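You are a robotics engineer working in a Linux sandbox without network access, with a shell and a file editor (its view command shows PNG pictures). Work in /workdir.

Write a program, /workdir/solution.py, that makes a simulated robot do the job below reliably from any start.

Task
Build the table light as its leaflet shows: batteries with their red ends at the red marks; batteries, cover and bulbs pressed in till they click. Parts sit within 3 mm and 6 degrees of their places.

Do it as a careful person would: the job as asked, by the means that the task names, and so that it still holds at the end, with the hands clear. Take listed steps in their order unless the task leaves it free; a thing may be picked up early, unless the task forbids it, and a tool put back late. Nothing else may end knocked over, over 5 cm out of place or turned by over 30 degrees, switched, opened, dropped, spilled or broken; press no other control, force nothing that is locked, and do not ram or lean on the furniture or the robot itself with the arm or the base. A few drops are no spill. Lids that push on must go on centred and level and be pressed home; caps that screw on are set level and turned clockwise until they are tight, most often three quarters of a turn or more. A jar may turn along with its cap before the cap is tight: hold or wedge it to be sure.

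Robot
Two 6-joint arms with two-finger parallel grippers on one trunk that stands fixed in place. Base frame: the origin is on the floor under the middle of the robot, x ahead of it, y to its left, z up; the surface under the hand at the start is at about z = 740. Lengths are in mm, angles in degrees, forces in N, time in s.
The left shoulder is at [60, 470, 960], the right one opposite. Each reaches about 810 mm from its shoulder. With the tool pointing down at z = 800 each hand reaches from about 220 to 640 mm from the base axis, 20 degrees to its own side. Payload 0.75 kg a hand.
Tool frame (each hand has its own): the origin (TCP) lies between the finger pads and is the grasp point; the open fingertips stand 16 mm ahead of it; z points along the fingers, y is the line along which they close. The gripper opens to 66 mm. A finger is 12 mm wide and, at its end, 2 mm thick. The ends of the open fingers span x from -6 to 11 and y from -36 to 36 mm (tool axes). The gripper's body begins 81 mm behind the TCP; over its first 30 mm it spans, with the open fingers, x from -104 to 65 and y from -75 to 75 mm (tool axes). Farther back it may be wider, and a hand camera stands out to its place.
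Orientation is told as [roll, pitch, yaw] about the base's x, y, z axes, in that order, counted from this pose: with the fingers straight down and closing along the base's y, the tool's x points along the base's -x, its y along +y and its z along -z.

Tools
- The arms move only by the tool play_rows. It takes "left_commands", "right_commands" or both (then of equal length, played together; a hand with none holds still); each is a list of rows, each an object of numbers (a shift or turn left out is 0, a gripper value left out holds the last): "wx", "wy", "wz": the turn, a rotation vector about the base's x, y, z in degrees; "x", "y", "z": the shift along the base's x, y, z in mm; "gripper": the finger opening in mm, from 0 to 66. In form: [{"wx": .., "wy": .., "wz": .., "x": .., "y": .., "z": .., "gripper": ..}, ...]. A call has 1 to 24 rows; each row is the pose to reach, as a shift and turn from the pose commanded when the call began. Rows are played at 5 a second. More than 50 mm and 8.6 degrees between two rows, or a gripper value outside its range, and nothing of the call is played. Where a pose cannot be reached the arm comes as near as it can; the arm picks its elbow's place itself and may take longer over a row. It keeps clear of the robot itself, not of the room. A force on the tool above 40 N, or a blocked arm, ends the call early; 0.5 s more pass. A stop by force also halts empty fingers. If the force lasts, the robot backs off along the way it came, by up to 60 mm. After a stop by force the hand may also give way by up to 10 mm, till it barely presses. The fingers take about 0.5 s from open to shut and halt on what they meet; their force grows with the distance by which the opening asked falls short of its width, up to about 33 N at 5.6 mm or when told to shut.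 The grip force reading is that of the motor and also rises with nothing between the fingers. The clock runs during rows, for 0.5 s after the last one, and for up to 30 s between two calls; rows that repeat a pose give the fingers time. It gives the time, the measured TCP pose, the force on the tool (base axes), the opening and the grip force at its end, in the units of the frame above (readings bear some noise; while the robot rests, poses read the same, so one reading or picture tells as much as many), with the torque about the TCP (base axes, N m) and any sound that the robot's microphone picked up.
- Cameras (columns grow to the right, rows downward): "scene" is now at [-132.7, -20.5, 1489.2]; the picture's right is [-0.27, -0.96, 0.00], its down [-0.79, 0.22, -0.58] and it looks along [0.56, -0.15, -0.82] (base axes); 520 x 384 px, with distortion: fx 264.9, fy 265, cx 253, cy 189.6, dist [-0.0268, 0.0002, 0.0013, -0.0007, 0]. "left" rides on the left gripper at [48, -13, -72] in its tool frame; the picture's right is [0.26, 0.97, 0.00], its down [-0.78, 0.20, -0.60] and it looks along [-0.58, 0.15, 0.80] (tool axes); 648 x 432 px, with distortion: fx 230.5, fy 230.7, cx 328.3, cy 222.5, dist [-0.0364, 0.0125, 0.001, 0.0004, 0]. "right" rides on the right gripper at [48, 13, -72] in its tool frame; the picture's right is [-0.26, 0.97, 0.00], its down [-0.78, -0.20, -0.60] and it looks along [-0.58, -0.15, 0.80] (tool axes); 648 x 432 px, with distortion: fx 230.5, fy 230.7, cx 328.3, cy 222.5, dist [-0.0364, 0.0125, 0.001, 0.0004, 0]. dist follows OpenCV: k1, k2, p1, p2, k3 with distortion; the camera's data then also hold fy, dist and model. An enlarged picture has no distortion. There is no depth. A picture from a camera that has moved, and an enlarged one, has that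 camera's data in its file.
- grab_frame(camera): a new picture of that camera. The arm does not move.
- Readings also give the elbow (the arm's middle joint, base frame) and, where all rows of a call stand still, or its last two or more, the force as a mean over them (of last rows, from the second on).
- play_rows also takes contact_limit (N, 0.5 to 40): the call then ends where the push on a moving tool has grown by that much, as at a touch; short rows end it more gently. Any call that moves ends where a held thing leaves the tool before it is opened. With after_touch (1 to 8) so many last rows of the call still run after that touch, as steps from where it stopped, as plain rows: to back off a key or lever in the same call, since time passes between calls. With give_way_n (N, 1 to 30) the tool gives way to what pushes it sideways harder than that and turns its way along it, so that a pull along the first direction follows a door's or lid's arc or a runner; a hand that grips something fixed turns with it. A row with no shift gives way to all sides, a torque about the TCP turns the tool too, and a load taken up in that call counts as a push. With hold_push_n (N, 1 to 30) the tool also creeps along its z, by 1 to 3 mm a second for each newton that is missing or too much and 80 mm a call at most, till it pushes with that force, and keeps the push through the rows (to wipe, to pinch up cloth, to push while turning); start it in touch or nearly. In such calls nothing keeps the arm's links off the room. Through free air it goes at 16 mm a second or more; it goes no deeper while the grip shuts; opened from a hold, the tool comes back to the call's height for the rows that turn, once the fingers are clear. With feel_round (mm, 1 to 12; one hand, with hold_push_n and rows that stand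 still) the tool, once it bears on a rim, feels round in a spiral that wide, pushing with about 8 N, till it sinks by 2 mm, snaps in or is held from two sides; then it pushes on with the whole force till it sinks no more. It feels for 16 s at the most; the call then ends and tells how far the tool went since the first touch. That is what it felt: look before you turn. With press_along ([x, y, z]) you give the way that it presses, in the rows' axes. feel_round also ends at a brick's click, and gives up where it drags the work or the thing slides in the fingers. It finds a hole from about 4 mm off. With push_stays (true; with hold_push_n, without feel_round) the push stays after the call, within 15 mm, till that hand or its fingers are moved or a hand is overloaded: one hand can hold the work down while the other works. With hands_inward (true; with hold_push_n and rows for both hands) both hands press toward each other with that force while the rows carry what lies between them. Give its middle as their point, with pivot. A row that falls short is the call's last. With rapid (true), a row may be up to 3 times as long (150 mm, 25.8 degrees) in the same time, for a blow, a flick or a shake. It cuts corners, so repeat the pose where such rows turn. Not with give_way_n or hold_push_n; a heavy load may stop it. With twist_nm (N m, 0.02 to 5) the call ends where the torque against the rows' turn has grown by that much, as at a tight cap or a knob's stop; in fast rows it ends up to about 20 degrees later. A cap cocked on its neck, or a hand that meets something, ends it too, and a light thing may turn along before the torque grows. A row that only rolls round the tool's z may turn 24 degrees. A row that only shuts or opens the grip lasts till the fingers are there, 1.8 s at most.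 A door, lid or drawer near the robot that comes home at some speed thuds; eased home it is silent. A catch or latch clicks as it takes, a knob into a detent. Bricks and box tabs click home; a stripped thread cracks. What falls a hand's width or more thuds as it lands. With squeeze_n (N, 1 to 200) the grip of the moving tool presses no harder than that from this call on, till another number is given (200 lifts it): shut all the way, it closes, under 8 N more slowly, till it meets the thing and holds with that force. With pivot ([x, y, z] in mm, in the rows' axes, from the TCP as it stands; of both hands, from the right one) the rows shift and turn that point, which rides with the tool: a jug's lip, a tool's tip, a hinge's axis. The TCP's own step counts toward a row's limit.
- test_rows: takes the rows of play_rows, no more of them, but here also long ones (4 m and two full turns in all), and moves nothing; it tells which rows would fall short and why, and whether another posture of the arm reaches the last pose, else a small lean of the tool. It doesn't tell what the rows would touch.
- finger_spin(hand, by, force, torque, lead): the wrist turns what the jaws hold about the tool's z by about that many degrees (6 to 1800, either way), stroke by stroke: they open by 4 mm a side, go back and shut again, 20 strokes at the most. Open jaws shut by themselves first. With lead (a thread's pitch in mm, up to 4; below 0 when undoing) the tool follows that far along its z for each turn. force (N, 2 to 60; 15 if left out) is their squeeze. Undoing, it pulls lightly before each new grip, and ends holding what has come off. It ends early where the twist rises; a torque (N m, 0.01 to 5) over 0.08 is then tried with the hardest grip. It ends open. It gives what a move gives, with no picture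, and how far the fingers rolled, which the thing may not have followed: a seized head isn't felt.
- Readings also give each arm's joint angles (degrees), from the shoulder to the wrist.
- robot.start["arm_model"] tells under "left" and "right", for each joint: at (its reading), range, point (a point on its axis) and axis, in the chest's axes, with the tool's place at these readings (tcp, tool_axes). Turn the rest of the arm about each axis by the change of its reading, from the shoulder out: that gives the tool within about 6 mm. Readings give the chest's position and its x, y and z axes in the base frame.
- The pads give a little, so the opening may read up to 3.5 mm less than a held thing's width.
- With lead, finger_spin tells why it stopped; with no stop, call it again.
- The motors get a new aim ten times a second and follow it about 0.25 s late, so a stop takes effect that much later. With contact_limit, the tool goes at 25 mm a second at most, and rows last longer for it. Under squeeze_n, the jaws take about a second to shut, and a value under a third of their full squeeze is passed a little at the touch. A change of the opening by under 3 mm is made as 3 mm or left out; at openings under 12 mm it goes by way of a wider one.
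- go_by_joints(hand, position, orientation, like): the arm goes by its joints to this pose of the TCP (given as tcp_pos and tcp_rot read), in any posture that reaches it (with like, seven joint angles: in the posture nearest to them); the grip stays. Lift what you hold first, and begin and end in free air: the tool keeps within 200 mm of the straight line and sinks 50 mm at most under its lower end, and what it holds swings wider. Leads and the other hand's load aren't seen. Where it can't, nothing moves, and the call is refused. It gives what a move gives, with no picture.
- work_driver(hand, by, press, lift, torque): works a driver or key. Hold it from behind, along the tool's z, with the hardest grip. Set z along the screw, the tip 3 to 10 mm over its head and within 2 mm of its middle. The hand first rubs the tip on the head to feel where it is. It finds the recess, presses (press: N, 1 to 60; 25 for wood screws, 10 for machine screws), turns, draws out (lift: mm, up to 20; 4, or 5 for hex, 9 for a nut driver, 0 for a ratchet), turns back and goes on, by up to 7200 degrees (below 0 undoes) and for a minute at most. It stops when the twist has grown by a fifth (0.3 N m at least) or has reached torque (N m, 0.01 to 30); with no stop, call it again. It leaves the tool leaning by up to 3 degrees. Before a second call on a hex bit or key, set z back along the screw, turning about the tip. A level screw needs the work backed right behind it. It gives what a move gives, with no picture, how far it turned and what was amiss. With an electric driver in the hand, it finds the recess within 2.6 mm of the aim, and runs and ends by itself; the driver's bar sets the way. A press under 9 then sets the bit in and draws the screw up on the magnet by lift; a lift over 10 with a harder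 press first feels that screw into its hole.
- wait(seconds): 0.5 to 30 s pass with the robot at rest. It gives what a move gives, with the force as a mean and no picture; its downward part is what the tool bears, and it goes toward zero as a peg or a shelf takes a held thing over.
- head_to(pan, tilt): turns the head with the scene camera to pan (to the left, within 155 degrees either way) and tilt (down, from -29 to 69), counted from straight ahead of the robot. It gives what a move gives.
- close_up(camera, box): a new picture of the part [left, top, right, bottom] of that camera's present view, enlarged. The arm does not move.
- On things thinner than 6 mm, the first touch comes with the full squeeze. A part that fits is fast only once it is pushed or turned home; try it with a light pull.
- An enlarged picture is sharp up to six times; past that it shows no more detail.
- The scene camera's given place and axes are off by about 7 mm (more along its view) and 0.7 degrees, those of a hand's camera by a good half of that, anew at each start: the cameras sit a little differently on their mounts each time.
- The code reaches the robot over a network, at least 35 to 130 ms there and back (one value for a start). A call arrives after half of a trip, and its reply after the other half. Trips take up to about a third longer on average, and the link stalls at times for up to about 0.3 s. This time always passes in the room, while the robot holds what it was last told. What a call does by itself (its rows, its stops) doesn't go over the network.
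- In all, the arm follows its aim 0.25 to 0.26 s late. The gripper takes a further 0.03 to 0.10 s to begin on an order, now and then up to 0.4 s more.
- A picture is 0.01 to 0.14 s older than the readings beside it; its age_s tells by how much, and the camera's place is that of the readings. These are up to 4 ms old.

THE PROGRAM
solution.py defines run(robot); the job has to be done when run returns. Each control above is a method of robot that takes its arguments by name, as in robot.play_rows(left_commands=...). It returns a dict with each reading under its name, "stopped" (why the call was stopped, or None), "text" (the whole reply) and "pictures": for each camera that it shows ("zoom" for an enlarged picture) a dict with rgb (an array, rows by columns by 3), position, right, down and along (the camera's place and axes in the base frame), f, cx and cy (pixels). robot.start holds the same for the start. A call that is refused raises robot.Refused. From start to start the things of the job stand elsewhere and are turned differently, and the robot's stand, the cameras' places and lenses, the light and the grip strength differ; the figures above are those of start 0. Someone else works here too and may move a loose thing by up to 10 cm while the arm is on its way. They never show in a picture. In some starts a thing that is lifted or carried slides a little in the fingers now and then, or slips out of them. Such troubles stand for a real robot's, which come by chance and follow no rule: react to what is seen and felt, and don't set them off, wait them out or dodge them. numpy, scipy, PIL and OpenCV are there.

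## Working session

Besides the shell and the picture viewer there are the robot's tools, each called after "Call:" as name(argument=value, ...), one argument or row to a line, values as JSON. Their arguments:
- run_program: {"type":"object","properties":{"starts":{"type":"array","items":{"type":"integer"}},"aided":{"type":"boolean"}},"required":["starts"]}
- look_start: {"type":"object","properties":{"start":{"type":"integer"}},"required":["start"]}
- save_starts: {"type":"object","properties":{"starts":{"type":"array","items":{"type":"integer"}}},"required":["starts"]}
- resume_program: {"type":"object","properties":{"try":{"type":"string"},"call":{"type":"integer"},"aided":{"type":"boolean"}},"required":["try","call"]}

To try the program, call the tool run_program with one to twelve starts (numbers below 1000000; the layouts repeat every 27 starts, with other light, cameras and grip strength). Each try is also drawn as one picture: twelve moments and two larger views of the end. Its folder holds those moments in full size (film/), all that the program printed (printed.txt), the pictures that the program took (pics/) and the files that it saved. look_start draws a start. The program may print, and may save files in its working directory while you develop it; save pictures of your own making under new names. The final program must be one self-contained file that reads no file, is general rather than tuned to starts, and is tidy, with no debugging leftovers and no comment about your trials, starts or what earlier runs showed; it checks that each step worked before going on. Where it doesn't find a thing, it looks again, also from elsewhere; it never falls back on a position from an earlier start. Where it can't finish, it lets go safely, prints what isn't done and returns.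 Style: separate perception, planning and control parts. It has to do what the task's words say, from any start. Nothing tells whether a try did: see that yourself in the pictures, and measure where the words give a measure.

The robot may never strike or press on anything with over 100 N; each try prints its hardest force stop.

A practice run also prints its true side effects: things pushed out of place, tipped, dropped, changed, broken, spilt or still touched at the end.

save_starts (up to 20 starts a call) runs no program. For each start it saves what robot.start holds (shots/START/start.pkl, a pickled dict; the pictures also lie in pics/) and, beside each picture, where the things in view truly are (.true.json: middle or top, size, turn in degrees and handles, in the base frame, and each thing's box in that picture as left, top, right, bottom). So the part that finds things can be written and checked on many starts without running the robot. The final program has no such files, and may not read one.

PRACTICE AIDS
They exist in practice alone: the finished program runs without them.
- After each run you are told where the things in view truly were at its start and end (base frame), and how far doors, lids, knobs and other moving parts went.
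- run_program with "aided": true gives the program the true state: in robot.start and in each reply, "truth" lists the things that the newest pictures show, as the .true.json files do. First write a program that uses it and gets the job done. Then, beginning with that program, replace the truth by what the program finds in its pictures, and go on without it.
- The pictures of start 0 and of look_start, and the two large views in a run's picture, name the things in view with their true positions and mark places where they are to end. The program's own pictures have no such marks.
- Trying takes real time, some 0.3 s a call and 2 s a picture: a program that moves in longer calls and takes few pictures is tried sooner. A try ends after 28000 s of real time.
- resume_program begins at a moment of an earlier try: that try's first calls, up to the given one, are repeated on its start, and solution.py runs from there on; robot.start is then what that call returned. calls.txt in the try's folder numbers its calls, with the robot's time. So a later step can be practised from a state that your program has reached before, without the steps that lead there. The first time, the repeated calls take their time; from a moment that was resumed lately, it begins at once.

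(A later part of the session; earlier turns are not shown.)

```bash
cd /workdir; cat tools/dev.py tools/geofit.py tools/mock0.py tools/tr.py tools/mos.py tools/mont.py exp/tour.py exp/cal.py; cat /tmp/cal1.py /tmp/cal2.py
```

```text
exec(open('/workdir/tools/k.py').read())
for _f in ('b_shapes','c_things','d_track'): exec(open(f'/workdir/src/{_f}.py').read())
import sys; sys.path.insert(0,'/workdir/tools')
from mos import mosaic
def mkview(p):
    U,_,V=np.linalg.svd(np.c_[p['right'],p['down'],p['along']])
    return View(p['rgb'],p['f'],(p['cx'],p['cy']),pose(U@V,p['position']))
def draw(view,rows_list,scale=1,box=None):
    im=cv2.resize(view.rgb[...,::-1],None,fx=scale,fy=scale,interpolation=cv2.INTER_CUBIC)
    for rows,c in zip(rows_list,[(0,255,0),(255,255,0),(255,0,255),(0,255,255)]*9):
        if len(rows):
            for p in view.project(rows[:,:3]): 
                if np.abs(p).max()<1e4: cv2.circle(im,tuple((((p+.5)*scale-.5)*16).astype(int).tolist()),10,c,-1,cv2.LINE_AA,4)
    if box is not None: x0,y0,x1,y1=(np.maximum(np.array(box),0)*scale).astype(int); im=im[y0:y1,x0:x1]
    return im
def sheet(ims,cols,fn='v/a.png'):
    H=max(i.shape[0] for i in ims);W=max(i.shape[1] for i in ims)
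    ims=[np.pad(i,((0,H-i.shape[0]),(0,W-i.shape[1]),(0,0))) for i in ims]
    while len(ims)%cols: ims.append(np.zeros_like(ims[0]))
    cv2.imwrite(fn,np.vstack([np.hstack(ims[i:i+cols]) for i in range(0,len(ims),cols)]))
def geofit(make,P,obs,spans=(4,3,2,2),fixed=(),prior=None,sig=1.0):
    """obs: list of [view,T,others]; refines P (dict) and each T."""
    keys=[k for k in P if k not in fixed]
    for span in spans:
        S=make(P); Ss=[make({**P,k:P[k]+2e-3}) for k in keys]
        H=np.eye(len(keys))/sig**2; g=np.zeros(len(keys)); res=[]
        for o in obs:
            v,T,others=o; pr=prior(o) if prior else np.diag(1/np.array([9,9,9,5,5,5.])**2)
            f=align(lambda G:[(v,visible_edges(v,S,G@T,others))],T[:3,3],pr,spans=(span,span)); o[1]=T=f.motion@T
            rows=visible_edges(v,S,T,others)
            if len(rows)<20: continue
            J,off,m=edge_terms(v,rows,span,T[:3,3]); px,n=edge_pixels(v,rows); D=[]
            from scipy.spatial import cKDTree
            for s in Ss:
                r2=visible_edges(v,s,T,others); d,i=cKDTree(r2[:,:9]).query(rows[:,:9])
                D.append(np.where(d<.02,((v.project(r2[i,:3])-px)*n).sum(1)/2e-3,0))
            D=np.array(D).T; w=m/(1+(off/(.4*span))**2)**2
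            A=J.T@(w[:,None]*J)+pr; B=J.T@(w[:,None]*D); K=np.linalg.solve(A,B)
            H+=D.T@(w[:,None]*D)-B.T@K; g+=D.T@(w*off)-K.T@(J.T@(w*off)); res.append(f.share)
        d=np.linalg.solve(H,g)
        for k,x in zip(keys,d): P[k]+=x
    sd=np.sqrt(np.diag(np.linalg.inv(H)))
    print(' '.join('%s=%.2f(%.2f)'%(k,P[k],s) for k,s in zip(keys,sd)),'share',np.mean(res).round(2))
def finger_blinds(h,w,m=2.5):
    g=SIDE[h]; R=np.array([[-.2577*g,.9662,0],[-.7795,-.2079*g,-.5909],[-.571,-.1523*g,.8067]]).T; U,_,V=np.linalg.svd(R); C=inv(pose(U@V,[48,13*g,-72]))
    out=[]
    for s in(1,-1):
        pts=[(x,s*(w/2+y),z) for z,x0,x1,y0,y1 in[(16+m,-6-m,6+m,-m,2+m),(-30,-22-m,22+m,2-m,23.5+m),(-48,-30,29,3-m,28.5+m),(-71,-22,20,5-m,28.5+m)] for x in(x0,x1) for y in(y0,y1)]
        out.append(Solid(apply(C,pts)))
    return out
def coarse(v,S,T,rad,shrink=3,rolls=(0,),others=()):
    sl=Slider(v,shrink); best=(-1,)
    for a in rolls:
        c=T[:3,3]; T2=twist_pose(np.r_[0,0,0,a*unit(c-v.eye)],c)@T
        s,d=sl.best(visible_edges(v,S,T2,others),rad)
        if s>best[0]: best=s,T2,d
    s,T2,d=best; c=T2[:3,3]; a=unit(c-v.eye); b=unit(v.ray(v.project(c)+d)); w=np.cross(a,b)
    return twist_pose(np.r_[0,0,0,np.degrees(w)],v.eye)@T2,s
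"""kinematic dry run of solution.py: no physics, blank pictures"""
import sys,pickle,time,os,numpy as np
sys.path.insert(0,'/workdir/tools'); import tr
K={}; exec(open('/workdir/src/a_geom.py').read()+open('/workdir/exp/kin0.py').read(),K)
class Mock:
    class Refused(Exception): pass
    def __init__(s,st):
        s.start=pickle.load(open(f'/workdir/shots/{st}/start.pkl','rb')); os.chdir('/workdir'); s.truth=tr.truth(st); s.start['truth']=s.truth; s.t=0; s.n=0
        s.T={h:K['read'](s.start,h) for h in('left','right')}; s.q={h:K['jq'](s.start,h) for h in s.T}; s.w={h:66. for h in s.T}
    def rep(s,**k):
        s.n+=1; r=dict(s.start,time=s.t,pictures={},truth=s.truth)
        for h,T in s.T.items():
            with np.errstate(invalid='ignore'): q=K['ik'](h,T,s.q[h])
            if np.isfinite(q).all(): s.q[h]=q
            else: print('mock: unreachable',h,T[:3,3])
            r[h+'_tcp_pos']=T[:3,3].tolist(); r[h+'_tcp_rot']=K['rpy'](T); r[h+'_joint angles']=np.insert(s.q[h],2,0).tolist(); r[h+'_width']=s.w[h]; r[h+'_mean force']=[0,0,0]
        r.update(k); return r
    def go_by_joints(s,hand,position,orientation,like=None):
        s.T[hand]=K['read']({'a_tcp_pos':position,'a_tcp_rot':orientation},'a'); s.t+=3
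        if like: s.q[hand]=np.delete(like,2)
        return s.rep()
    def play_rows(s,left_commands=None,right_commands=None,rapid=False,**k):
        for h,rows in(('left',left_commands),('right',right_commands)):
            if not rows: continue
            assert 1<=len(rows)<=24; T0=s.T[h]; P=T0; m=3 if rapid else 1
            for x in rows:
                T=K['pose'](K['rot']([x.get(a,0) for a in('wx','wy','wz')])@T0[:3,:3],T0[:3,3]+[x.get(a,0) for a in 'xyz'])
                assert np.linalg.norm(T[:3,3]-P[:3,3])<=50*m and np.linalg.norm(K['rotvec'](T[:3,:3]@P[:3,:3].T))<=8.6*m; P=T
                if 'gripper' in x: assert 0<=x['gripper']<=66; s.w[h]=x['gripper']
                with np.errstate(invalid='ignore'): q=K['ik'](h,T,s.q[h])
                if np.isfinite(q).all(): s.q[h]=q
            s.T[h]=P; n=len(rows)
        s.t+=.2*n+.6; return s.rep()
    def head_to(s,pan,tilt): return s.rep()
    def wait(s,seconds): s.t+=seconds; return s.rep()
    def pic(s,c):
        p=dict(s.start['pictures'][c])
        if c!='scene':
            T=s.T[c]; g=1 if c=='right' else -1
            p.update(position=K['apply'](T,[48,13*g,-72]),right=T[:3,:3]@[-.26*g,.97,0],down=T[:3,:3]@[-.78,-.2*g,-.6],along=T[:3,:3]@[-.58,-.15*g,.8])
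        return p
    def grab_frame(s,camera): return s.rep(pictures={camera:s.pic(camera)})
    def close_up(s,camera,box): return s.rep(pictures={'zoom':s.pic(camera)})
for st in sys.argv[1:]:
    m=Mock(int(st)); G={}; exec(open('/workdir/solution.py').read(),G); os.makedirs('/tmp/mock',exist_ok=True); os.chdir('/tmp/mock'); t=time.time(); G['run'](m); print('mock',st,'calls',m.n,'sim',round(m.t),'cpu',round(time.time()-t,1))
import json,sys
def truth(s):
    out=[]
    for c in ['scene','left','right']:
        for t in json.load(open(f'shots/{s}/pics/000_{c}.true.json'))['things']:
            if not any(o['name']==t['name'] and o['centre']==t['centre'] for o in out): out.append(t)
    return out
if __name__=='__main__':
  for s in range(30):
    T=truth(s)
    print(s,len(T),end=': ')
    for t in sorted(T,key=lambda t:t['name'].split()[-1]):
        n=t['name'].split()
        print(n[0][:2]+n[-1][:2],'%d,%d,%d'%tuple(t['centre']),('y%d'%t['yaw'] if 'base' in t['name'] else ''),('T%d'%t['tilt'] if t['tilt'] and t['tilt']!=86 else ''),end='|',sep=' ')
    print()
import pickle,sys,cv2,numpy as np
def mosaic(out,F=1300):
    ps=[r['pictures']['zoom'] for r in out[1:]]
    lo=np.min([[-p['cx']/p['f'],-p['cy']/p['f']] for p in ps],0); hi=np.max([[(p['rgb'].shape[1]-p['cx'])/p['f'],(p['rgb'].shape[0]-p['cy'])/p['f']] for p in ps],0)
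    W,H=((hi-lo)*F).astype(int); cx,cy=-lo*F
    im=np.zeros((H,W,3),np.uint8)
    for p in ps:
        s=F/p['f']; M=np.array([[s,0,cx-s*p['cx']],[0,s,cy-s*p['cy']]])
        w=cv2.warpAffine(p['rgb'],M,(W,H)); m=cv2.warpAffine(np.full(p['rgb'].shape[:2],255,np.uint8),M,(W,H))==255
        im[m]=w[m]
    return dict(ps[0],rgb=im,f=F,cx=cx,cy=cy)
if __name__=='__main__':
    for d in sys.argv[1:]:
        out=pickle.load(open(d+'/survey.pkl','rb')); m=mosaic(out); cv2.imwrite(d+'/mosaic.png',m['rgb'][...,::-1]); print(m['rgb'].shape)
import sys, cv2, numpy as np
out=sys.argv[1]; cols=int(sys.argv[2]); w=int(sys.argv[3]); fs=sys.argv[4:]
ims=[]
for f in fs:
    im=cv2.imread(f); h=int(im.shape[0]*w/im.shape[1]); im=cv2.resize(im,(w,h),interpolation=cv2.INTER_AREA if w<im.shape[1] else cv2.INTER_CUBIC)
    cv2.putText(im,'/'.join(f.split('/')[-3:]).replace('/pics',''),(3,13),0,0.45,(0,255,255),1); ims.append(im)
H=max(i.shape[0] for i in ims)
ims=[np.pad(i,((0,H-i.shape[0]),(0,0),(0,0))) for i in ims]
while len(ims)%cols: ims.append(np.zeros_like(ims[0]))
cv2.imwrite(out,np.vstack([np.hstack(ims[i:i+cols]) for i in range(0,len(ims),cols)]))
LIMIT=600
def look(a,tgt,d,rng,view=None,zmin=862):
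    h=a.h; cam=np.array([48,13*SIDE[h],-72.]); best=None
    for i in range(3000):
        az=rng.uniform(0,360); t=rng.uniform(0,80)
        R=rot(t*np.array([np.cos(np.radians(az)),np.sin(np.radians(az)),0]))@Rz(rng.uniform(-180,180))@R0
        l=unit([-0.05,-0.1*SIDE[h],1]); T=pose(R,tgt-R@(cam+d*l))
        with np.errstate(invalid='ignore'): q=ik(h,T,a.q)
        if not np.all((q>LO+8)&(q<HI-8)) or q[2]<22 or q[4]<15 or T[0,3]<230 or lowest(T)<zmin: continue
        c=np.abs(q-a.q).sum()/2000+(0 if view is None else np.linalg.norm(R@l-unit(view)))
        if best is None or c<best[0]: best=c,q
    return None if best is None else best[1]
def run(robot):
    log=[];rng=np.random.default_rng(0)
    A={h:Arm(robot,h,log) for h in SIDE}
    for h in SIDE: A[h].sync(PARK)
    HOME=[20,-5,85,0,95,0]
    def shot(a,tgt,name,zoom):
        r=robot.grab_frame(camera=a.h); p=r['pictures'][a.h]; u,v=proj(p,tgt); w,hh=648/zoom,432/zoom
        u=np.clip(u,w/2,648-w/2);v=np.clip(v,hh/2,432-hh/2)
        z=robot.close_up(camera=a.h,box=[int(u-w/2),int(v-hh/2),int(u+w/2),int(v+hh/2)])
        log.append(dict(kind='pic',name=name,h=a.h,q=a.q.copy(),r=a.r,full=p,zoom=z['pictures']['zoom'],tgt=tgt))
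    try:
      plan={'left':[('stem',[420,152,758],190,[0,0,-1],2.4,830),('bulb',[586,227,755],200,[0,0,-1],4,850),('batt',[575,290,755],200,[0,0,-1],3,850),('bat2',[657,220,755],210,[0,0,-1],3,850),('top',[409,215,825],150,[0,0,-1],3,862),('side',[409,215,815],190,[.5,-.5,-.4],3,862),
             ('hold',[558,38,775],200,[0,0,-1],2,840),('hold2',[558,38,775],200,[0,-.7,-.7],2,840),('hold3',[558,38,775],210,[.7,0,-.7],2,840)],
            'right':[('hole',[462,-18,768],150,[0,0,-1],4,820),('hole2',[462,-18,768],150,[.4,.5,-.7],4,820),('hold4',[558,38,775],200,[0,.7,-.7],2,820),('shade',[394,-142,768],160,[0,0,-1],2.5,820),('cover',[630,-250,760],200,[.5,.3,-.7],2,820)]}
      for h in SIDE:
        a=A[h]; a.go(HOME)
        for name,tgt,d,view,zoom,zmin in plan[h]:
            q=look(a,np.array(tgt,float),d,rng,view,zmin)
            if q is None: print('none',name); continue
            T=fk(h,q); T[2,3]+=60
            with np.errstate(invalid='ignore'): qu=ik(h,T,q)
            if not np.isfinite(qu).all(): qu=q-[0,6,0,0,0,0]
            a.go(qu); a.go(q); shot(a,tgt,name,zoom); a.go(qu)
        a.go(HOME); a.go(PARK)
      a=A['left']; r=robot.head_to(pan=25,tilt=45); C=np.array([-120,-50,1500.]); P=np.array([330,200,1080.]); v=unit(P-C); side=unit(np.cross(v,UP))
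      for name,R,g in [('x',np.c_[-v,np.cross(side,-v),side],66),('xc',np.c_[-v,np.cross(side,-v),side],12),('y',np.c_[np.cross(v,side),v,side],66)]:
        T=pose(R,P); q=ik('left',T,np.array([50,0,100,0,-40,0])); print(q)
        a.sync(q); a.go(q,grip=g,hold=4)
        r=robot.grab_frame(camera='scene'); p=r['pictures']['scene']
        for zoom,off in((5,-35),(1.8,-110)):
            u,w=proj(p,apply(T,[0,0,off])); z=robot.close_up(camera='scene',box=[int(u-260/zoom),int(w-192/zoom),int(u+260/zoom),int(w+192/zoom)])
            log.append(dict(kind='grip',name=name+str(zoom),r=a.r,zoom=z['pictures']['zoom']))
      for h in SIDE:
        for g in (66,50,39,26,14,0):
            a=A[h]; a.go(a.q,grip=g,hold=4); log.append(dict(kind='fing',name=h+str(g),r=a.r,zoom=robot.grab_frame(camera=h)['pictures'][h]))
    finally: pickle.dump(log,open('log.pkl','wb'))
LIMIT=900
def run(robot):
    log=[];rng=np.random.default_rng(int(abs(robot.start['left_tcp_pos'][0])*10))
    A={h:Arm(robot,h,log) for h in SIDE}
    for h in SIDE: A[h].sync(PARK)
    out=survey(robot)
    b=np.array([t for t in out[0]['truth'] if 'base' in t['name']][0]['centre'])
    HOME=[20,-5,85,0,95,0]
    try:
      for h in SIDE:
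        a=A[h]; cam=np.array([48,13*SIDE[h],-72.])
        a.go(HOME)
        for i in range(33):
            tgt=b+[0,0,10] if (h=='right' or i%2) else b+[0,235,0]
            for tries in range(400):
                az=rng.uniform(0,360); t=rng.uniform(0,75)
                R=rot(t*np.array([np.cos(np.radians(az)),np.sin(np.radians(az)),0]))@Rz(rng.uniform(-180,180))@R0
                d=rng.uniform(170,300); l=unit([-0.15,0,1]+rng.normal(0,.12,3))
                T=pose(R,tgt-R@(cam+d*l))
                with np.errstate(invalid='ignore'): q=ik(h,T,a.q)
                if not np.all((q>LO+8)&(q<HI-8)) or q[2]<25 or abs(q[4])<15 or T[0,3]<230: continue
                Ts=[fk(h,a.q+(q-a.q)*k/10) for k in range(11)]
                if min(lowest(x) for x in Ts)>872 and max(x[0,3] for x in Ts)<540 and min(x[0,3] for x in Ts)>200 and np.abs(q-a.q).max()<170: break
            else:
                print('no pose'); continue
            a.go(q,mm=100,deg=18,rapid=True,hold=1) if i%3==0 else a.go(q)
            r=robot.grab_frame(camera=h); p=r['pictures'][h]; u,v=proj(p,tgt)
            u=np.clip(u,162,648-162);v=np.clip(v,108,432-108)
            z=robot.close_up(camera=h,box=[int(u-162),int(v-108),int(u-162)+324,int(v-108)+216])
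            log.append(dict(kind='pic',h=h,q=a.q.copy(),r=a.r,full=p,zoom=z['pictures']['zoom'],tgt=tgt))
            if i%3==1:
                q=a.q.copy()
                for k in range(3):
                    a.go(q+rng.normal(0,[0.6,0.8,0.8,1,1,1]))
                a.go(q)
        a.go(HOME); a.go(PARK)
    finally: pickle.dump(log,open('log.pkl','wb'))
exec(open('/workdir/tools/dev.py').read()); exec(open('/workdir/tools/geofit.py').read())
out={}
for s,c,yaw,tc in((1,(369,-32),170,(406,204)),(6,(357,32),-162,(411,311)),(9,(372,-23),-141,(406,244))):
    v=mkview(mosaic(pickle.load(open(f'runs/007_start{s}/survey.pkl','rb'))))
    TB=pose(Rz(yaw),[*c,740]); T,sc=coarse(v,BASE,TB,40,4,(-2,0,2)); f=align(lambda G:[(v,visible_edges(v,BASE,G@T))],T[:3,3],np.diag(1/np.array([20,20,20,2,2,2.])**2),spans=(14,10,6,4,3,2)); B=f.motion@T
    T=pose(np.eye(3),[*tc,740]); f=align(lambda G:[(v,visible_edges(v,TRAY,G@T))],T[:3,3],np.diag(1/np.array([20,20,20,2,2,2.])**2),spans=(20,14,10,6,4,3,2)); Y=f.motion@T
    rel=inv(B)@Y; print(s,'base',B[:3,3],rotvec(B[:3,:3]@TB[:3,:3].T),'tray',Y[:3,3],rotvec(Y[:3,:3]))
    # joint: common plane
    def lvl(T): a=np.degrees(np.arctan2(T[1,0],T[0,0])); return pose(Rz(a),[*T[:2,3],740])
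    B,Y=lvl(B),lvl(Y)
    for it in range(8):
        sp=(10,8,6,4,3,2,2,2)[it]
        f=align(lambda G:[(v,visible_edges(v,BASE,G@B)),(v,visible_edges(v,TRAY,G@Y))],B[:3,3],np.diag(1/np.array([20,20,20,2,2,2.])**2),spans=(sp,sp)); v.T=inv(f.motion)@v.T
        pr=np.diag(1/np.array([20,20,.001,.001,.001,2.])**2)
        B=align(lambda G:[(v,visible_edges(v,BASE,G@B))],B[:3,3],pr,spans=(sp,)).motion@B; Y=align(lambda G:[(v,visible_edges(v,TRAY,G@Y))],Y[:3,3],pr,spans=(sp,)).motion@Y
    Y=TB@inv(B)@Y; print('  scene cam',(TB@inv(B)@v.T)[:3,3],'tray',Y[:3,3])
    log=pickle.load(open(f'runs/007_start{s}/log.pkl','rb')); last={}
    for l in log:
        h=l['h']; q=jq(l['r'],h)
        if l['kind']=='move':
            pq,d=last.get(h,(q,np.zeros(6))); last[h]=q,np.clip(d+(q-pq),-1,1); continue
        v=mkview(l['zoom']); v.blinds=finger_blinds(h,66); C0=v.T.copy()
        S,T0=(TRAY,Y) if l['tgt'][1]>150 else (BASE,TB)
        T,sc=coarse(v,S,T0,56,4,(-4,-2,0,2,4)); v.T=T0@inv(T)@v.T
        f=align(lambda G:[(v,visible_edges(v,BASE,G@TB)),(v,visible_edges(v,TRAY,G@Y))],v.eye,np.diag(1/np.array([9,9,9,3,3,3.])**2),spans=(14,10,6,4,3,2))
        if f.share>.6 and f.count>120: out.setdefault((s,h),[]).append(dict(q=q,C0=C0,C=inv(f.motion)@v.T,info=f.info,d=last[h][1],T=read(l['r'],h),tray=S is TRAY))
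pickle.dump(out,open('/tmp/cal.pkl','wb'))
for k,L in out.items():
    E=np.array([np.r_[(inv(l['C0'])@l['C'])[:3,3],rotvec((inv(l['C0'])@l['C'])[:3,:3])] for l in L]); print(k,len(L),E.mean(0),E.std(0),np.median([np.sqrt(np.diag(np.linalg.inv(l['info']))) for l in L],0))
M=inv(L[0]['T'])@L[0]['C0']; print(np.mean([inv(l['T'])@l['C0'] for l in L],0).round(4).tolist())
exec(open('/workdir/tools/dev.py').read())
out=pickle.load(open('/tmp/cal.pkl','rb'))
def chain(h,q):
    s=SIDE[h]; S=np.array([60,-470*s,960.]); A=Rz(s*q[0]); e=S+A@Ry(q[1])@[59.55,0,300]; B=A@Ry(q[1]+q[2]); w=e+300*B[:,2]; B2=B@Rz(s*q[3]); C=B2@Ry(q[4])@Rz(s*q[5])
    P=np.array([S,S,e,w,w,w]); X=np.array([s*UP,A[:,1],A[:,1],s*B[:,2],B2[:,1],s*C[:,2]])
    ms=[(1,.8,(S+e)/2),(2,.7,(e+w)/2),(4,.75,w+C@[-10,0,75]),]
    tau=np.zeros(6)
    for j in range(6):
        for k,m,c in ms:
            if k>=j or (k==4 and j==5): tau[j]+=np.cross(c-P[j],[0,0,-9.81*m])@X[j]/1000
    return P,X,tau,C
def rows(h,l,use):
    P,X,tau,C=chain(h,l['q']); c=l['C0'][:3,3]
    tw=lambda p,x:np.r_[np.radians(1)*np.cross(x,c-p),x]
    J=np.array([tw(p,x) for p,x in zip(P,X)]).T; F={}
    F['off']=J,2.; F['mnt']=np.block([[C,np.zeros((3,3))],[np.zeros((3,3)),C]]),np.array([3,3,3,.4,.4,.4]); F['wor']=np.eye(6)[:,:3],1.
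    F['tray']=np.eye(6)[:,[0,1,5]]*l['tray'],np.array([1,1,.3])
    F['flex']=J*tau,np.array([1,.3,.5,3,3,10]); F['back']=J*np.tanh(tau/np.array([1,.2,.2,.05,.05,.02])),1.; F['dir']=J*np.clip(l['d']*3,-1,1),.5
    F['gain']=J*(l['q']-[40,20,80,0,40,0])/57,1.; F['sin']=np.c_[J*np.sin(np.radians(l['q'])),J*np.cos(np.radians(l['q']))],1.
    F['sin2']=np.c_[J*np.sin(2*np.radians(l['q'])),J*np.cos(2*np.radians(l['q']))],.5
    F['len']=np.array([np.r_[unit(P[2]-P[1]),0,0,0],np.r_[X[3],0,0,0],np.r_[X[2],0,0,0]]).T,2.
    F['tool']=np.array([tw(l['T'][:3,3],x) for x in C.T]).T,2.
    F['rw']=np.array([tw(l['T'][:3,3],x) for x in np.eye(3)]).T,2.
    return np.hstack([F[k][0] for k in use]),np.concatenate([np.ones(F[k][0].shape[1])*F[k][1] for k in use]),[(k,F[k][0].shape[1]) for k in use]
def test(use,show=False):
    tot=[]
    for (s,h),L in out.items():
        A=[rows(h,l,use) for l in L]; sg=A[0][1]; names=A[0][2]; A=[a[0] for a in A]
        Y=[np.r_[l['C'][:3,3]-l['C0'][:3,3],rotvec(l['C'][:3,:3]@l['C0'][:3,:3].T)] for l in L]
        W=[np.linalg.inv(np.linalg.inv(l['info'])+np.diag([.8,.8,.8,.25,.25,.25])**2) for l in L]
        wt=np.ones(len(L))
        for it in range(3):
            H=np.diag(1/sg**2)+sum(k*a.T@w@a for a,w,k in zip(A,W,wt)); g=sum(k*a.T@w@y for a,w,y,k in zip(A,W,Y,wt))
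            R=np.array([y-a@np.linalg.solve(H-k*a.T@w@a,g-k*a.T@w@y) for a,w,y,k in zip(A,W,Y,wt)]); m=np.array([r@w@r for r,w in zip(R,W)]); wt=1/(1+m/(5*np.median(m)))
        tot.append([np.median(np.linalg.norm(R[:,:3],axis=1)),np.median(np.linalg.norm(R[:,3:],axis=1))])
        if show:
            x=np.linalg.solve(H,g); i=0; print(s,h)
            for k,n in names: print('   ',k,x[i:i+n]); i+=n
    print(use,np.array(tot).T.round(2).tolist())
b=['off','mnt','wor','tray']
if __name__=='__main__':
  test(b)
  for e in (['flex'],['back'],['dir'],['gain'],['sin'],['len'],['tool'],['rw'],['flex','back'],['flex','back','dir'],['flex','back','sin'],['flex','back','gain'],['flex','back','sin','sin2','len','tool','rw','dir','gain']): test(b+e)
```

```bash
cd /workdir; ls runs/008_start3 runs/008_start3/* | head -60; ls v v/t | head -100; python3 tools/tr.py | head -80
```

```text
runs/008_start3/calls.txt
runs/008_start3/film.png
runs/008_start3/log.pkl
runs/008_start3/printed.txt
runs/008_start3/solution.py

runs/008_start3:
calls.txt
film
film.png
log.pkl
pics
printed.txt
solution.py

runs/008_start3/film:
00_0s.png
01_11s.png
02_24s.png
03_46s.png
04_61s.png
05_74s.png
06_86s.png
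07_97s.png
08_111s.png
09_118s.png
10_133s.png
11_141s.png

runs/008_start3/pics:
000_left.json
000_left.png
000_right.json
000_right.png
000_scene.json
000_scene.png
008_left.json
008_left.png
009_zoom.json
009_zoom.png
014_left.json
014_left.png
015_zoom.json
015_zoom.png
019_left.json
019_left.png
020_zoom.json
020_zoom.png
025_left.json
025_left.png
026_zoom.json
026_zoom.png
031_left.json
031_left.png
032_zoom.json
032_zoom.png
037_left.json
037_left.png
038_zoom.json
038_zoom.png
v:
a.png
b.png
t

v/t:
bat2.png
batt.png
bulb.png
cover.png
hold.png
hold2.png
hold3.png
hold4.png
hole.png
hole2.png
left0.png
left14.png
left26.png
left39.png
left50.png
left66.png
right0.png
right14.png
right26.png
right39.png
right50.png
right66.png
shade.png
side.png
stem.png
top.png
x1.8.png
x5.png
xc1.8.png
xc5.png
y1.8.png
y5.png
0 16: taba 515,-184,761 y163 |pubu 588,189,755  |pubu 383,-26,747  |pubu 519,188,755  |pubu 516,27,755  |pubu 277,107,751  T116|resh 573,-448,768  |yesh 269,-344,764  T15|grsh 580,-513,768  |push 565,-354,768  |blsh 496,-558,768  |shst 573,138,778  |mest 536,241,780  |tast 299,175,798  |mest 443,136,788  |shst 637,-15,770  |
1 16: taba 369,-32,761 y170 |pubu 336,327,755  |pubu 454,65,747  |pubu 246,65,747  T90|pubu 361,94,755  |pubu 496,355,747  |resh 228,-379,764  T17|yesh 402,-321,768  |grsh 577,-215,765  T18|push 219,-277,764  T14|blsh 406,-395,768  |shst 234,139,758  T82|mest 553,124,788  |tast 290,282,799  |mest 223,316,780  |shst 481,192,778  |
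2 16: taba 496,20,761 y-147 |pubu 523,306,755  |pubu 271,242,747  |pubu 253,292,747  |pubu 300,322,755  |pubu 418,174,747  |resh 553,-248,768  |yesh 264,-335,766  T23|grsh 538,-323,768  |push 408,-367,768  |blsh 301,-231,768  |shst 472,450,770  |mest 439,371,788  |tast 295,401,798  |mest 570,329,788  |shst 533,196,778  |
3 16: taba 558,10,761 y-179 |pubu 676,391,755  |pubu 586,227,755  |pubu 558,414,755  |pubu 649,336,755  |pubu 512,218,755  |resh 398,-278,768  |yesh 651,-137,768  |grsh 465,-274,768  |push 526,-115,768  |blsh 394,-142,768  |shst 572,350,778  |mest 328,445,780  |tast 325,321,790  |mest 409,215,789  |shst 420,152,758  T82|
4 16: taba 543,-33,761 y94 |pubu 518,146,755  |pubu 425,335,755  |pubu 560,153,755  |pubu 484,245,755  |pubu 399,212,755  |resh 400,-403,768  |yesh 519,-313,768  |grsh 335,-424,768  |push 223,-244,765  T19|blsh 351,-287,768  |shst 303,257,779  |mest 223,309,780  |tast 420,159,798  |mest 250,195,788  |shst 222,137,770  |
5 16: taba 453,-20,761 y-23 |pubu 419,369,755  T85|pubu 540,163,755  |pubu 559,268,755  |pubu 253,218,755  |pubu 399,266,755  |resh 351,-295,768  |yesh 533,-345,768  |grsh 277,-384,768  |push 350,-411,768  |blsh 561,-249,768  |shst 261,329,778  |mest 427,118,780  |tast 493,434,754  T80|mest 232,126,780  |shst 499,225,778  |
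6 16: taba 357,32,761 y-162 |pubu 522,214,755  |pubu 493,310,755  |pubu 242,177,751  T116|pubu 536,317,755  |pubu 596,214,747  |resh 429,-297,768  |yesh 524,-295,768  |grsh 247,-321,768  |push 442,-151,768  |blsh 502,-175,768  |shst 290,310,779  |mest 615,358,754  T77|tast 222,289,790  |mest 388,335,788  |shst 445,197,778  |
7 16: taba 398,-21,761 y54 |pubu 479,365,755  |pubu 389,368,755  |pubu 290,332,768  T1|pubu 484,307,755  |pubu 538,395,751  T114|resh 434,-194,768  |yesh 529,-334,768  |grsh 342,-225,768  |push 219,-328,764  T16|blsh 357,-395,768  |shst 391,230,778  |mest 226,359,780  |tast 608,277,785  T39|mest 224,141,780  |shst 514,240,778  |
8 16: taba 356,19,761 y-162 |baba 599,331,747  T65|pubu 397,431,755  |pubu 307,171,747  |pubu 399,318,755  |pubu 533,345,755  |resh 224,-147,764  T13|yesh 530,-211,768  |grsh 404,-300,768  |push 474,-284,768  |blsh 482,-117,768  |shst 247,172,770  |mest 432,217,765  T85|tast 245,407,798  |mest 221,244,780  |shst 506,298,778  |
9 16: taba 372,-23,761 y-141 |pubu 456,426,747  |pubu 344,145,755  |pubu 504,157,755  |pubu 480,406,747  |pubu 582,112,747  |resh 351,-395,768  |yesh 228,-427,764  T15|grsh 450,-276,768  |push 553,-182,768  |blsh 441,-390,768  |shst 241,259,778  |mest 225,361,780  |tast 400,295,798  |mest 484,219,788  |shst 227,156,770  |
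10 16: taba 434,-117,761 y-1 |baba 568,89,755  T11|pubu 407,90,755  |pubu 567,238,755  |pubu 198,119,747  T81|pubu 463,106,755  |resh 241,-264,764  T15|yesh 340,-368,768  |grsh 250,-468,768  |push 436,-448,768  |blsh 338,-507,768  |shst 413,155,778  |mest 355,196,789  |tast 486,268,798  |mest 323,23,780  |shst 238,202,778  |
11 16: taba 500,18,761 y32 |pubu 460,468,747  |pubu 304,123,747  |pubu 613,393,755  |pubu 303,427,755  |pubu 550,309,755  |resh 330,-246,768  |yesh 604,-160,768  |grsh 319,-328,768  |push 315,-165,768  |blsh 418,-335,768  |shst 285,306,758  T82|mest 453,317,788  |tast 288,376,798  |mest 340,238,789  |shst 405,191,778  |
12 16: taba 502,27,761 y-21 |pubu 299,394,755  |pubu 596,366,755  |pubu 570,167,747  |pubu 531,327,755  |pubu 515,382,755  |resh 287,-241,765  T19|yesh 533,-329,768  |grsh 441,-246,768  |push 356,-261,768  |blsh 439,-154,768  |shst 542,252,778  |mest 464,425,788  |tast 529,432,798  |mest 297,171,780  |shst 439,285,778  |
13 16: taba 517,48,761 y145 |pubu 610,204,755  |pubu 579,409,755  |pubu 289,407,755  T77|pubu 582,253,755  |pubu 621,415,755  |resh 268,-354,764  T15|yesh 304,-279,768  |grsh 375,-236,768  |push 572,-240,768  |blsh 569,-318,768  |shst 273,345,770  |mest 441,376,788  |tast 342,383,799  |mest 394,166,757  T85|shst 465,444,770  |
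14 16: taba 389,-66,761 y-17 |pubu 504,288,755  |pubu 512,201,755  |pubu 492,169,755  |pubu 204,202,747  |pubu 223,105,747  T90|resh 396,-473,768  |yesh 547,-348,768  |grsh 225,-418,766  T22|push 559,-244,768  |blsh 369,-308,768  |shst 429,294,767  T59|mest 424,103,788  |tast 491,348,790  |mest 222,251,780  |shst 287,85,778  |
15 16: taba 411,30,761 y160 |pubu 586,418,755  |pubu 589,196,755  |pubu 614,306,755  |pubu 534,237,755  |pubu 637,161,747  |resh 456,-344,768  |yesh 301,-149,768  |grsh 461,-269,768  |push 268,-276,764  T15|blsh 312,-385,765  T21|shst 453,244,778  |mest 309,214,788  |tast 600,350,798  |mest 514,357,788  |shst 424,181,778  |
16 16: taba 410,-115,761 y-46 |pubu 544,191,755  |pubu 405,62,755  |pubu 564,150,755  |pubu 504,78,755  |pubu 588,42,747  |resh 429,-480,768  |yesh 441,-296,768  |grsh 260,-481,768  |push 231,-391,764  T15|blsh 357,-502,768  |shst 226,162,770  |mest 423,272,788  |tast 468,161,798  |mest 244,50,788  |shst 355,124,779  |
17 16: taba 459,-67,761 y171 |pubu 451,330,755  |pubu 244,109,755  |pubu 600,273,747  |pubu 545,136,755  |pubu 579,76,747  |resh 264,-300,768  |yesh 545,-361,768  |grsh 224,-384,765  T21|push 338,-487,766  T23|blsh 340,-228,768  |shst 257,312,778  |mest 225,243,780  |tast 391,193,798  |mest 482,195,788  |shst 396,109,778  |
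18 16: taba 530,-52,761 y12 |baba 653,348,755  T11|pubu 582,306,755  |pubu 600,154,755  |pubu 514,116,747  |pubu 495,352,755  |resh 340,-245,768  |yesh 416,-215,768  |grsh 481,-230,768  |push 473,-406,768  |blsh 475,-322,768  |shst 321,144,770  |mest 633,235,788  |tast 493,206,798  |mest 429,121,780  |shst 605,414,754  T71|
19 16: taba 434,22,761 y90 |pubu 510,460,747  |pubu 667,264,755  |pubu 615,394,755  |pubu 497,158,747  |pubu 614,319,755  |resh 624,-246,768  |yesh 634,-107,764  T14|grsh 456,-353,768  |push 322,-339,765  T18|blsh 451,-235,768  |shst 566,156,754  T71|mest 684,329,780  |tast 325,328,790  |mest 352,233,788  |shst 490,337,778  |
20 16: taba 463,25,761 y-157 |pubu 601,456,747  |pubu 264,430,747  |pubu 531,274,755  |pubu 522,224,755  |pubu 444,426,755  |resh 284,-185,765  T18|yesh 436,-141,768  |grsh 565,-124,768  |push 467,-347,768  |blsh 375,-111,764  T14|shst 299,323,778  |mest 398,173,780  |tast 530,324,798  |mest 460,318,788  |shst 530,429,778  |
21 16: taba 512,-31,761 y23 |pubu 637,336,755  |pubu 338,190,755  |pubu 375,121,747  |pubu 493,284,755  |pubu 348,356,755  |resh 600,-289,768  |yesh 359,-410,768  |grsh 658,-304,768  |push 671,-237,768  |blsh 418,-385,768  |shst 390,260,779  |mest 321,253,780  |tast 661,244,798  |mest 585,327,788  |shst 641,150,778  |
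22 16: taba 492,-82,761 y87 |baba 688,374,747  T92|pubu 656,194,755  |pubu 371,229,747  |pubu 420,383,747  |pubu 394,75,747  |resh 529,-300,768  |yesh 665,-367,768  |grsh 602,-262,768  |push 583,-386,768  |blsh 490,-424,768  |shst 542,237,778  |mest 512,67,774  T56|tast 440,282,799  |mest 440,138,789  |shst 377,182,770  |
23 16: taba 466,-57,761 y-9 |pubu 478,90,755  T84|pubu 502,250,755  |pubu 560,220,755  |pubu 423,69,747  |pubu 575,277,755  |resh 655,-290,768  |yesh 551,-409,768  |grsh 621,-401,768  |push 396,-328,768  |blsh 327,-398,764  T15|shst 506,304,778  |mest 455,246,789  |tast 342,313,798  |mest 620,91,788  |shst 673,303,778  |
24 16: taba 599,-105,761 y-92 |pubu 427,-2,747  |pubu 354,96,755  |pubu 561,111,755  |pubu 661,192,755  |pubu 341,169,755  T83|resh 453,-433,768  |yesh 650,-282,768  |grsh 383,-312,768  |push 497,-497,768  |blsh 414,-489,768  |shst 468,24,770  |mest 504,218,788  |tast 346,224,798  |mest 652,275,788  |shst 546,294,758  T82|
25 16: taba 404,-116,761 y-21 |pubu 417,257,755  |pubu 571,145,755  |pubu 259,220,755  |pubu 249,93,755  T78|pubu 311,274,755  |resh 411,-367,768  |yesh 563,-277,768  |grsh 456,-479,768  |push 389,-296,768  |blsh 240,-352,764  T14|shst 502,152,778  |mest 221,151,780  |tast 222,298,790  |mest 442,159,765  T85|shst 358,22,758  T82|
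26 16: taba 465,10,761 y-24 |baba 537,322,755  T11|pubu 600,229,755  |pubu 495,126,747  |pubu 438,432,755  |pubu 448,213,755  |resh 634,-162,768  |yesh 430,-376,765  T21|grsh 488,-272,768  |push 551,-137,768  |blsh 306,-126,765  T18|shst 286,198,778  |mest 639,329,780  |tast 275,387,790  |mest 633,180,780  |shst 618,409,778  |
27 16: taba 515,-184,761 y163 |baba 639,197,752  T12|baba 611,43,755  T11|pubu 383,-26,747  |pubu 519,188,755  |pubu 277,107,751  T116|resh 573,-448,768  |yesh 269,-344,764  T15|grsh 580,-513,768  |push 565,-354,768  |blsh 496,-558,768  |shst 573,138,778  |mest 536,241,780  |tast 299,175,798  |mest 443,136,788  |shst 637,-15,770  |
28 16: taba 369,-32,761 y170 |pubu 336,327,755  |pubu 454,65,747  |pubu 246,65,747  T90|pubu 361,94,755  |pubu 496,355,747  |resh 228,-379,764  T17|yesh 402,-321,768  |grsh 577,-215,765  T18|push 219,-277,764  T14|blsh 406,-395,768  |shst 234,139,758  T82|mest 553,124,788  |tast 290,282,799  |mest 223,316,780  |shst 481,192,778  |
29 16: taba 496,20,761 y-147 |baba 596,411,755  T11|pubu 271,242,747  |pubu 253,292,747  |pubu 300,322,755  |pubu 418,174,747  |resh 553,-248,768  |yesh 264,-335,766  T23|grsh 538,-323,768  |push 408,-367,768  |blsh 301,-231,768  |shst 472,450,770  |mest 439,371,788  |tast 295,401,798  |mest 570,329,788  |shst 533,196,778  |
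```

View /workdir/runs/005_start0/mosaic.png

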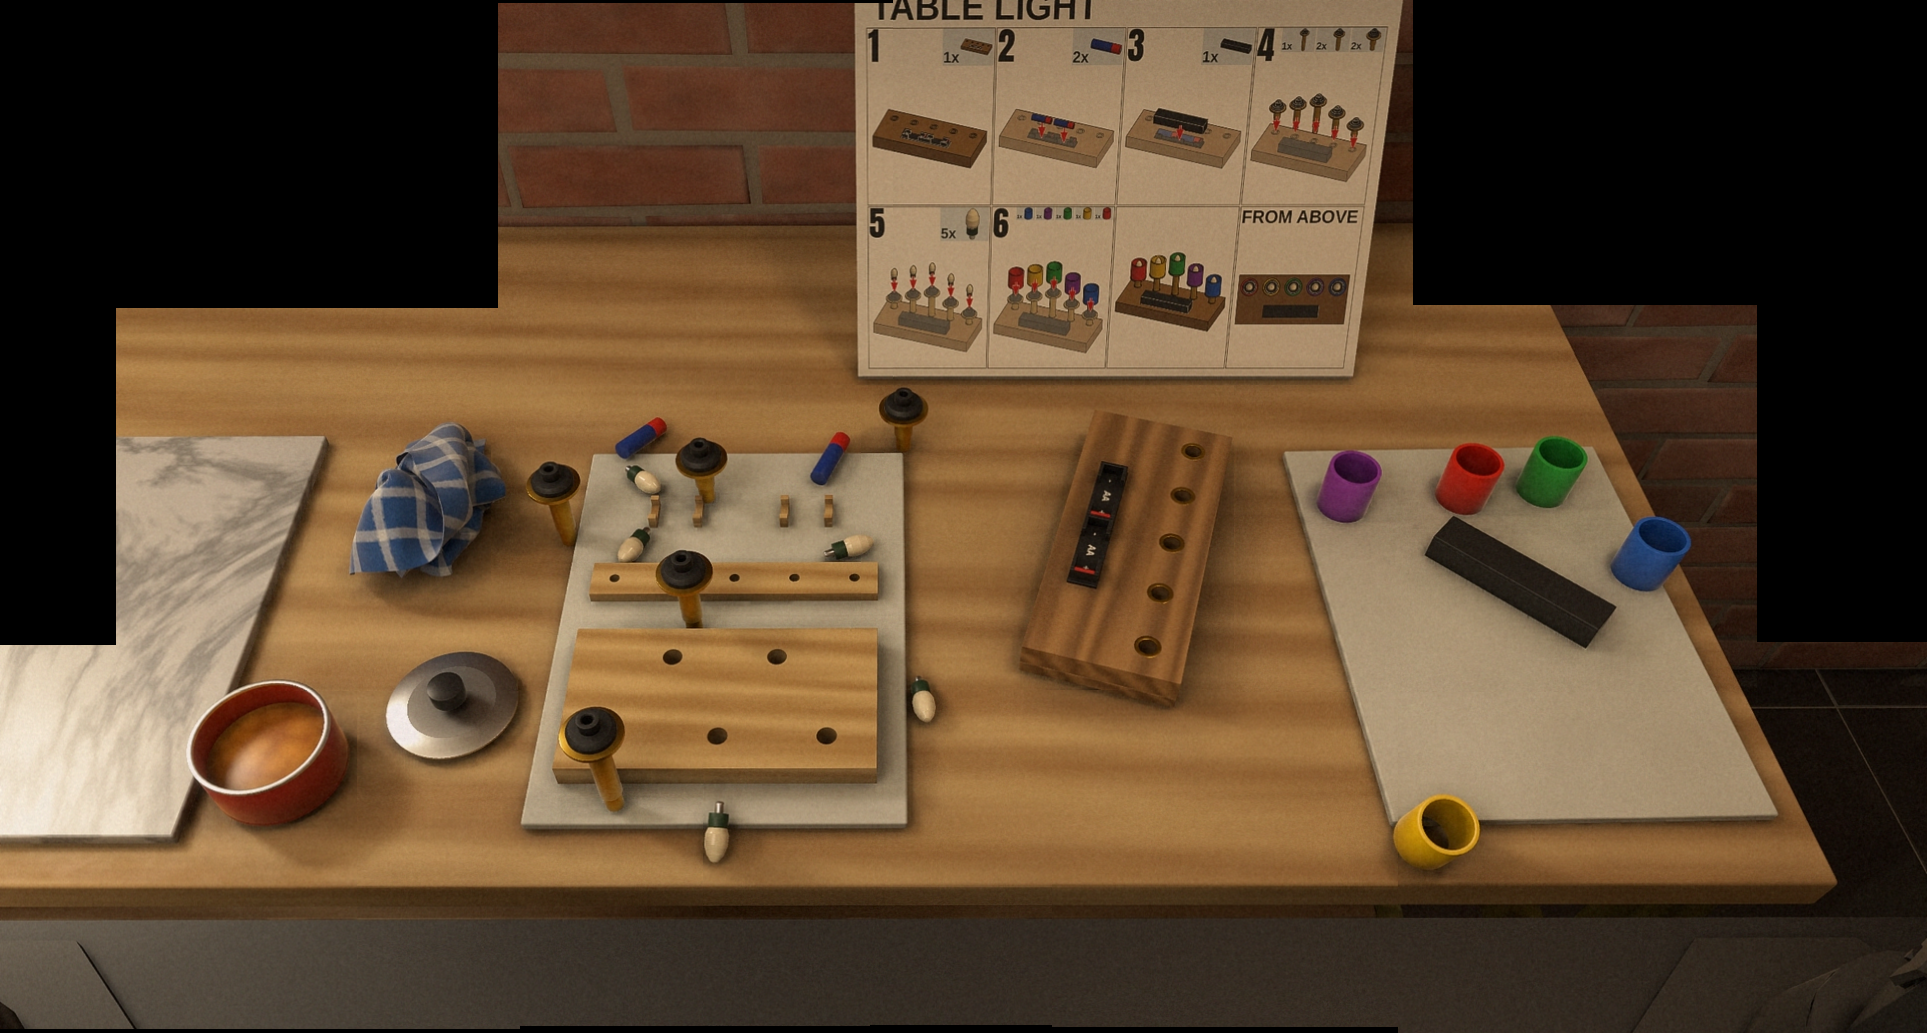

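```bash
cd /workdir; python3 tools/mont.py v/a.png 3 640 v/t/{bulb,batt,bat2,stem,side,top,shade,cover,hold2}.png; cat shots/0/pics/000_scene.true.json | head -c 1500
```

```text
{"time_s": 0.0, "things": [{"name": "table light base", "centre": [515.0, -184.0, 761.0], "size": [250.0, 110.0, 42.0], "yaw": 163.0, "tilt": 0, "foot_top_z": [740.0, 782.0], "box": [232, 129, 265, 184]}, {"name": "short stem", "centre": [573.0, 138.0, 778.0], "size": [39.0, 39.0, 60.0], "yaw": -135.0, "tilt": 0, "foot_top_z": [748.0, 807.0], "box": [152, 150, 163, 163]}, {"name": "red shade", "centre": [573.0, -448.0, 768.0], "size": [38.0, 37.0, 40.0], "yaw": 146.0, "tilt": 0, "foot_top_z": [748.0, 788.0], "box": [305, 122, 316, 136]}, {"name": "medium stem", "centre": [536.0, 241.0, 780.0], "size": [39.0, 39.0, 80.0], "yaw": -28.0, "tilt": 0, "foot_top_z": [740.0, 819.0], "box": [120, 161, 134, 178]}, {"name": "yellow shade", "centre": [269.0, -344.0, 764.0], "size": [38.0, 37.0, 40.0], "yaw": -172.0, "tilt": 15, "foot_top_z": [739.0, 789.0], "box": [309, 190, 324, 204]}, {"name": "tall stem", "centre": [299.0, 175.0, 798.0], "size": [39.0, 39.0, 100.0], "yaw": -161.0, "tilt": 0, "foot_top_z": [748.0, 847.0], "box": [139, 210, 157, 230]}, {"name": "green shade", "centre": [580.0, -513.0, 768.0], "size": [38.0, 37.0, 40.0], "yaw": 27.0, "tilt": 0, "foot_top_z": [748.0, 788.0], "box": [319, 118, 331, 132]}, {"name": "medium stem", "centre": [443.0, 136.0, 788.0], "size": [39.0, 39.0, 80.0], "yaw": -179.0, "tilt": 0, "foot_top_z": [748.0, 827.0], "box": [152, 173, 165, 190]}, {"name": "purple shade", "centre": [565.0, -354.0, 768.0], "size": [38.0, 37.0, 40.0], "yaw": 156.0, 
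```

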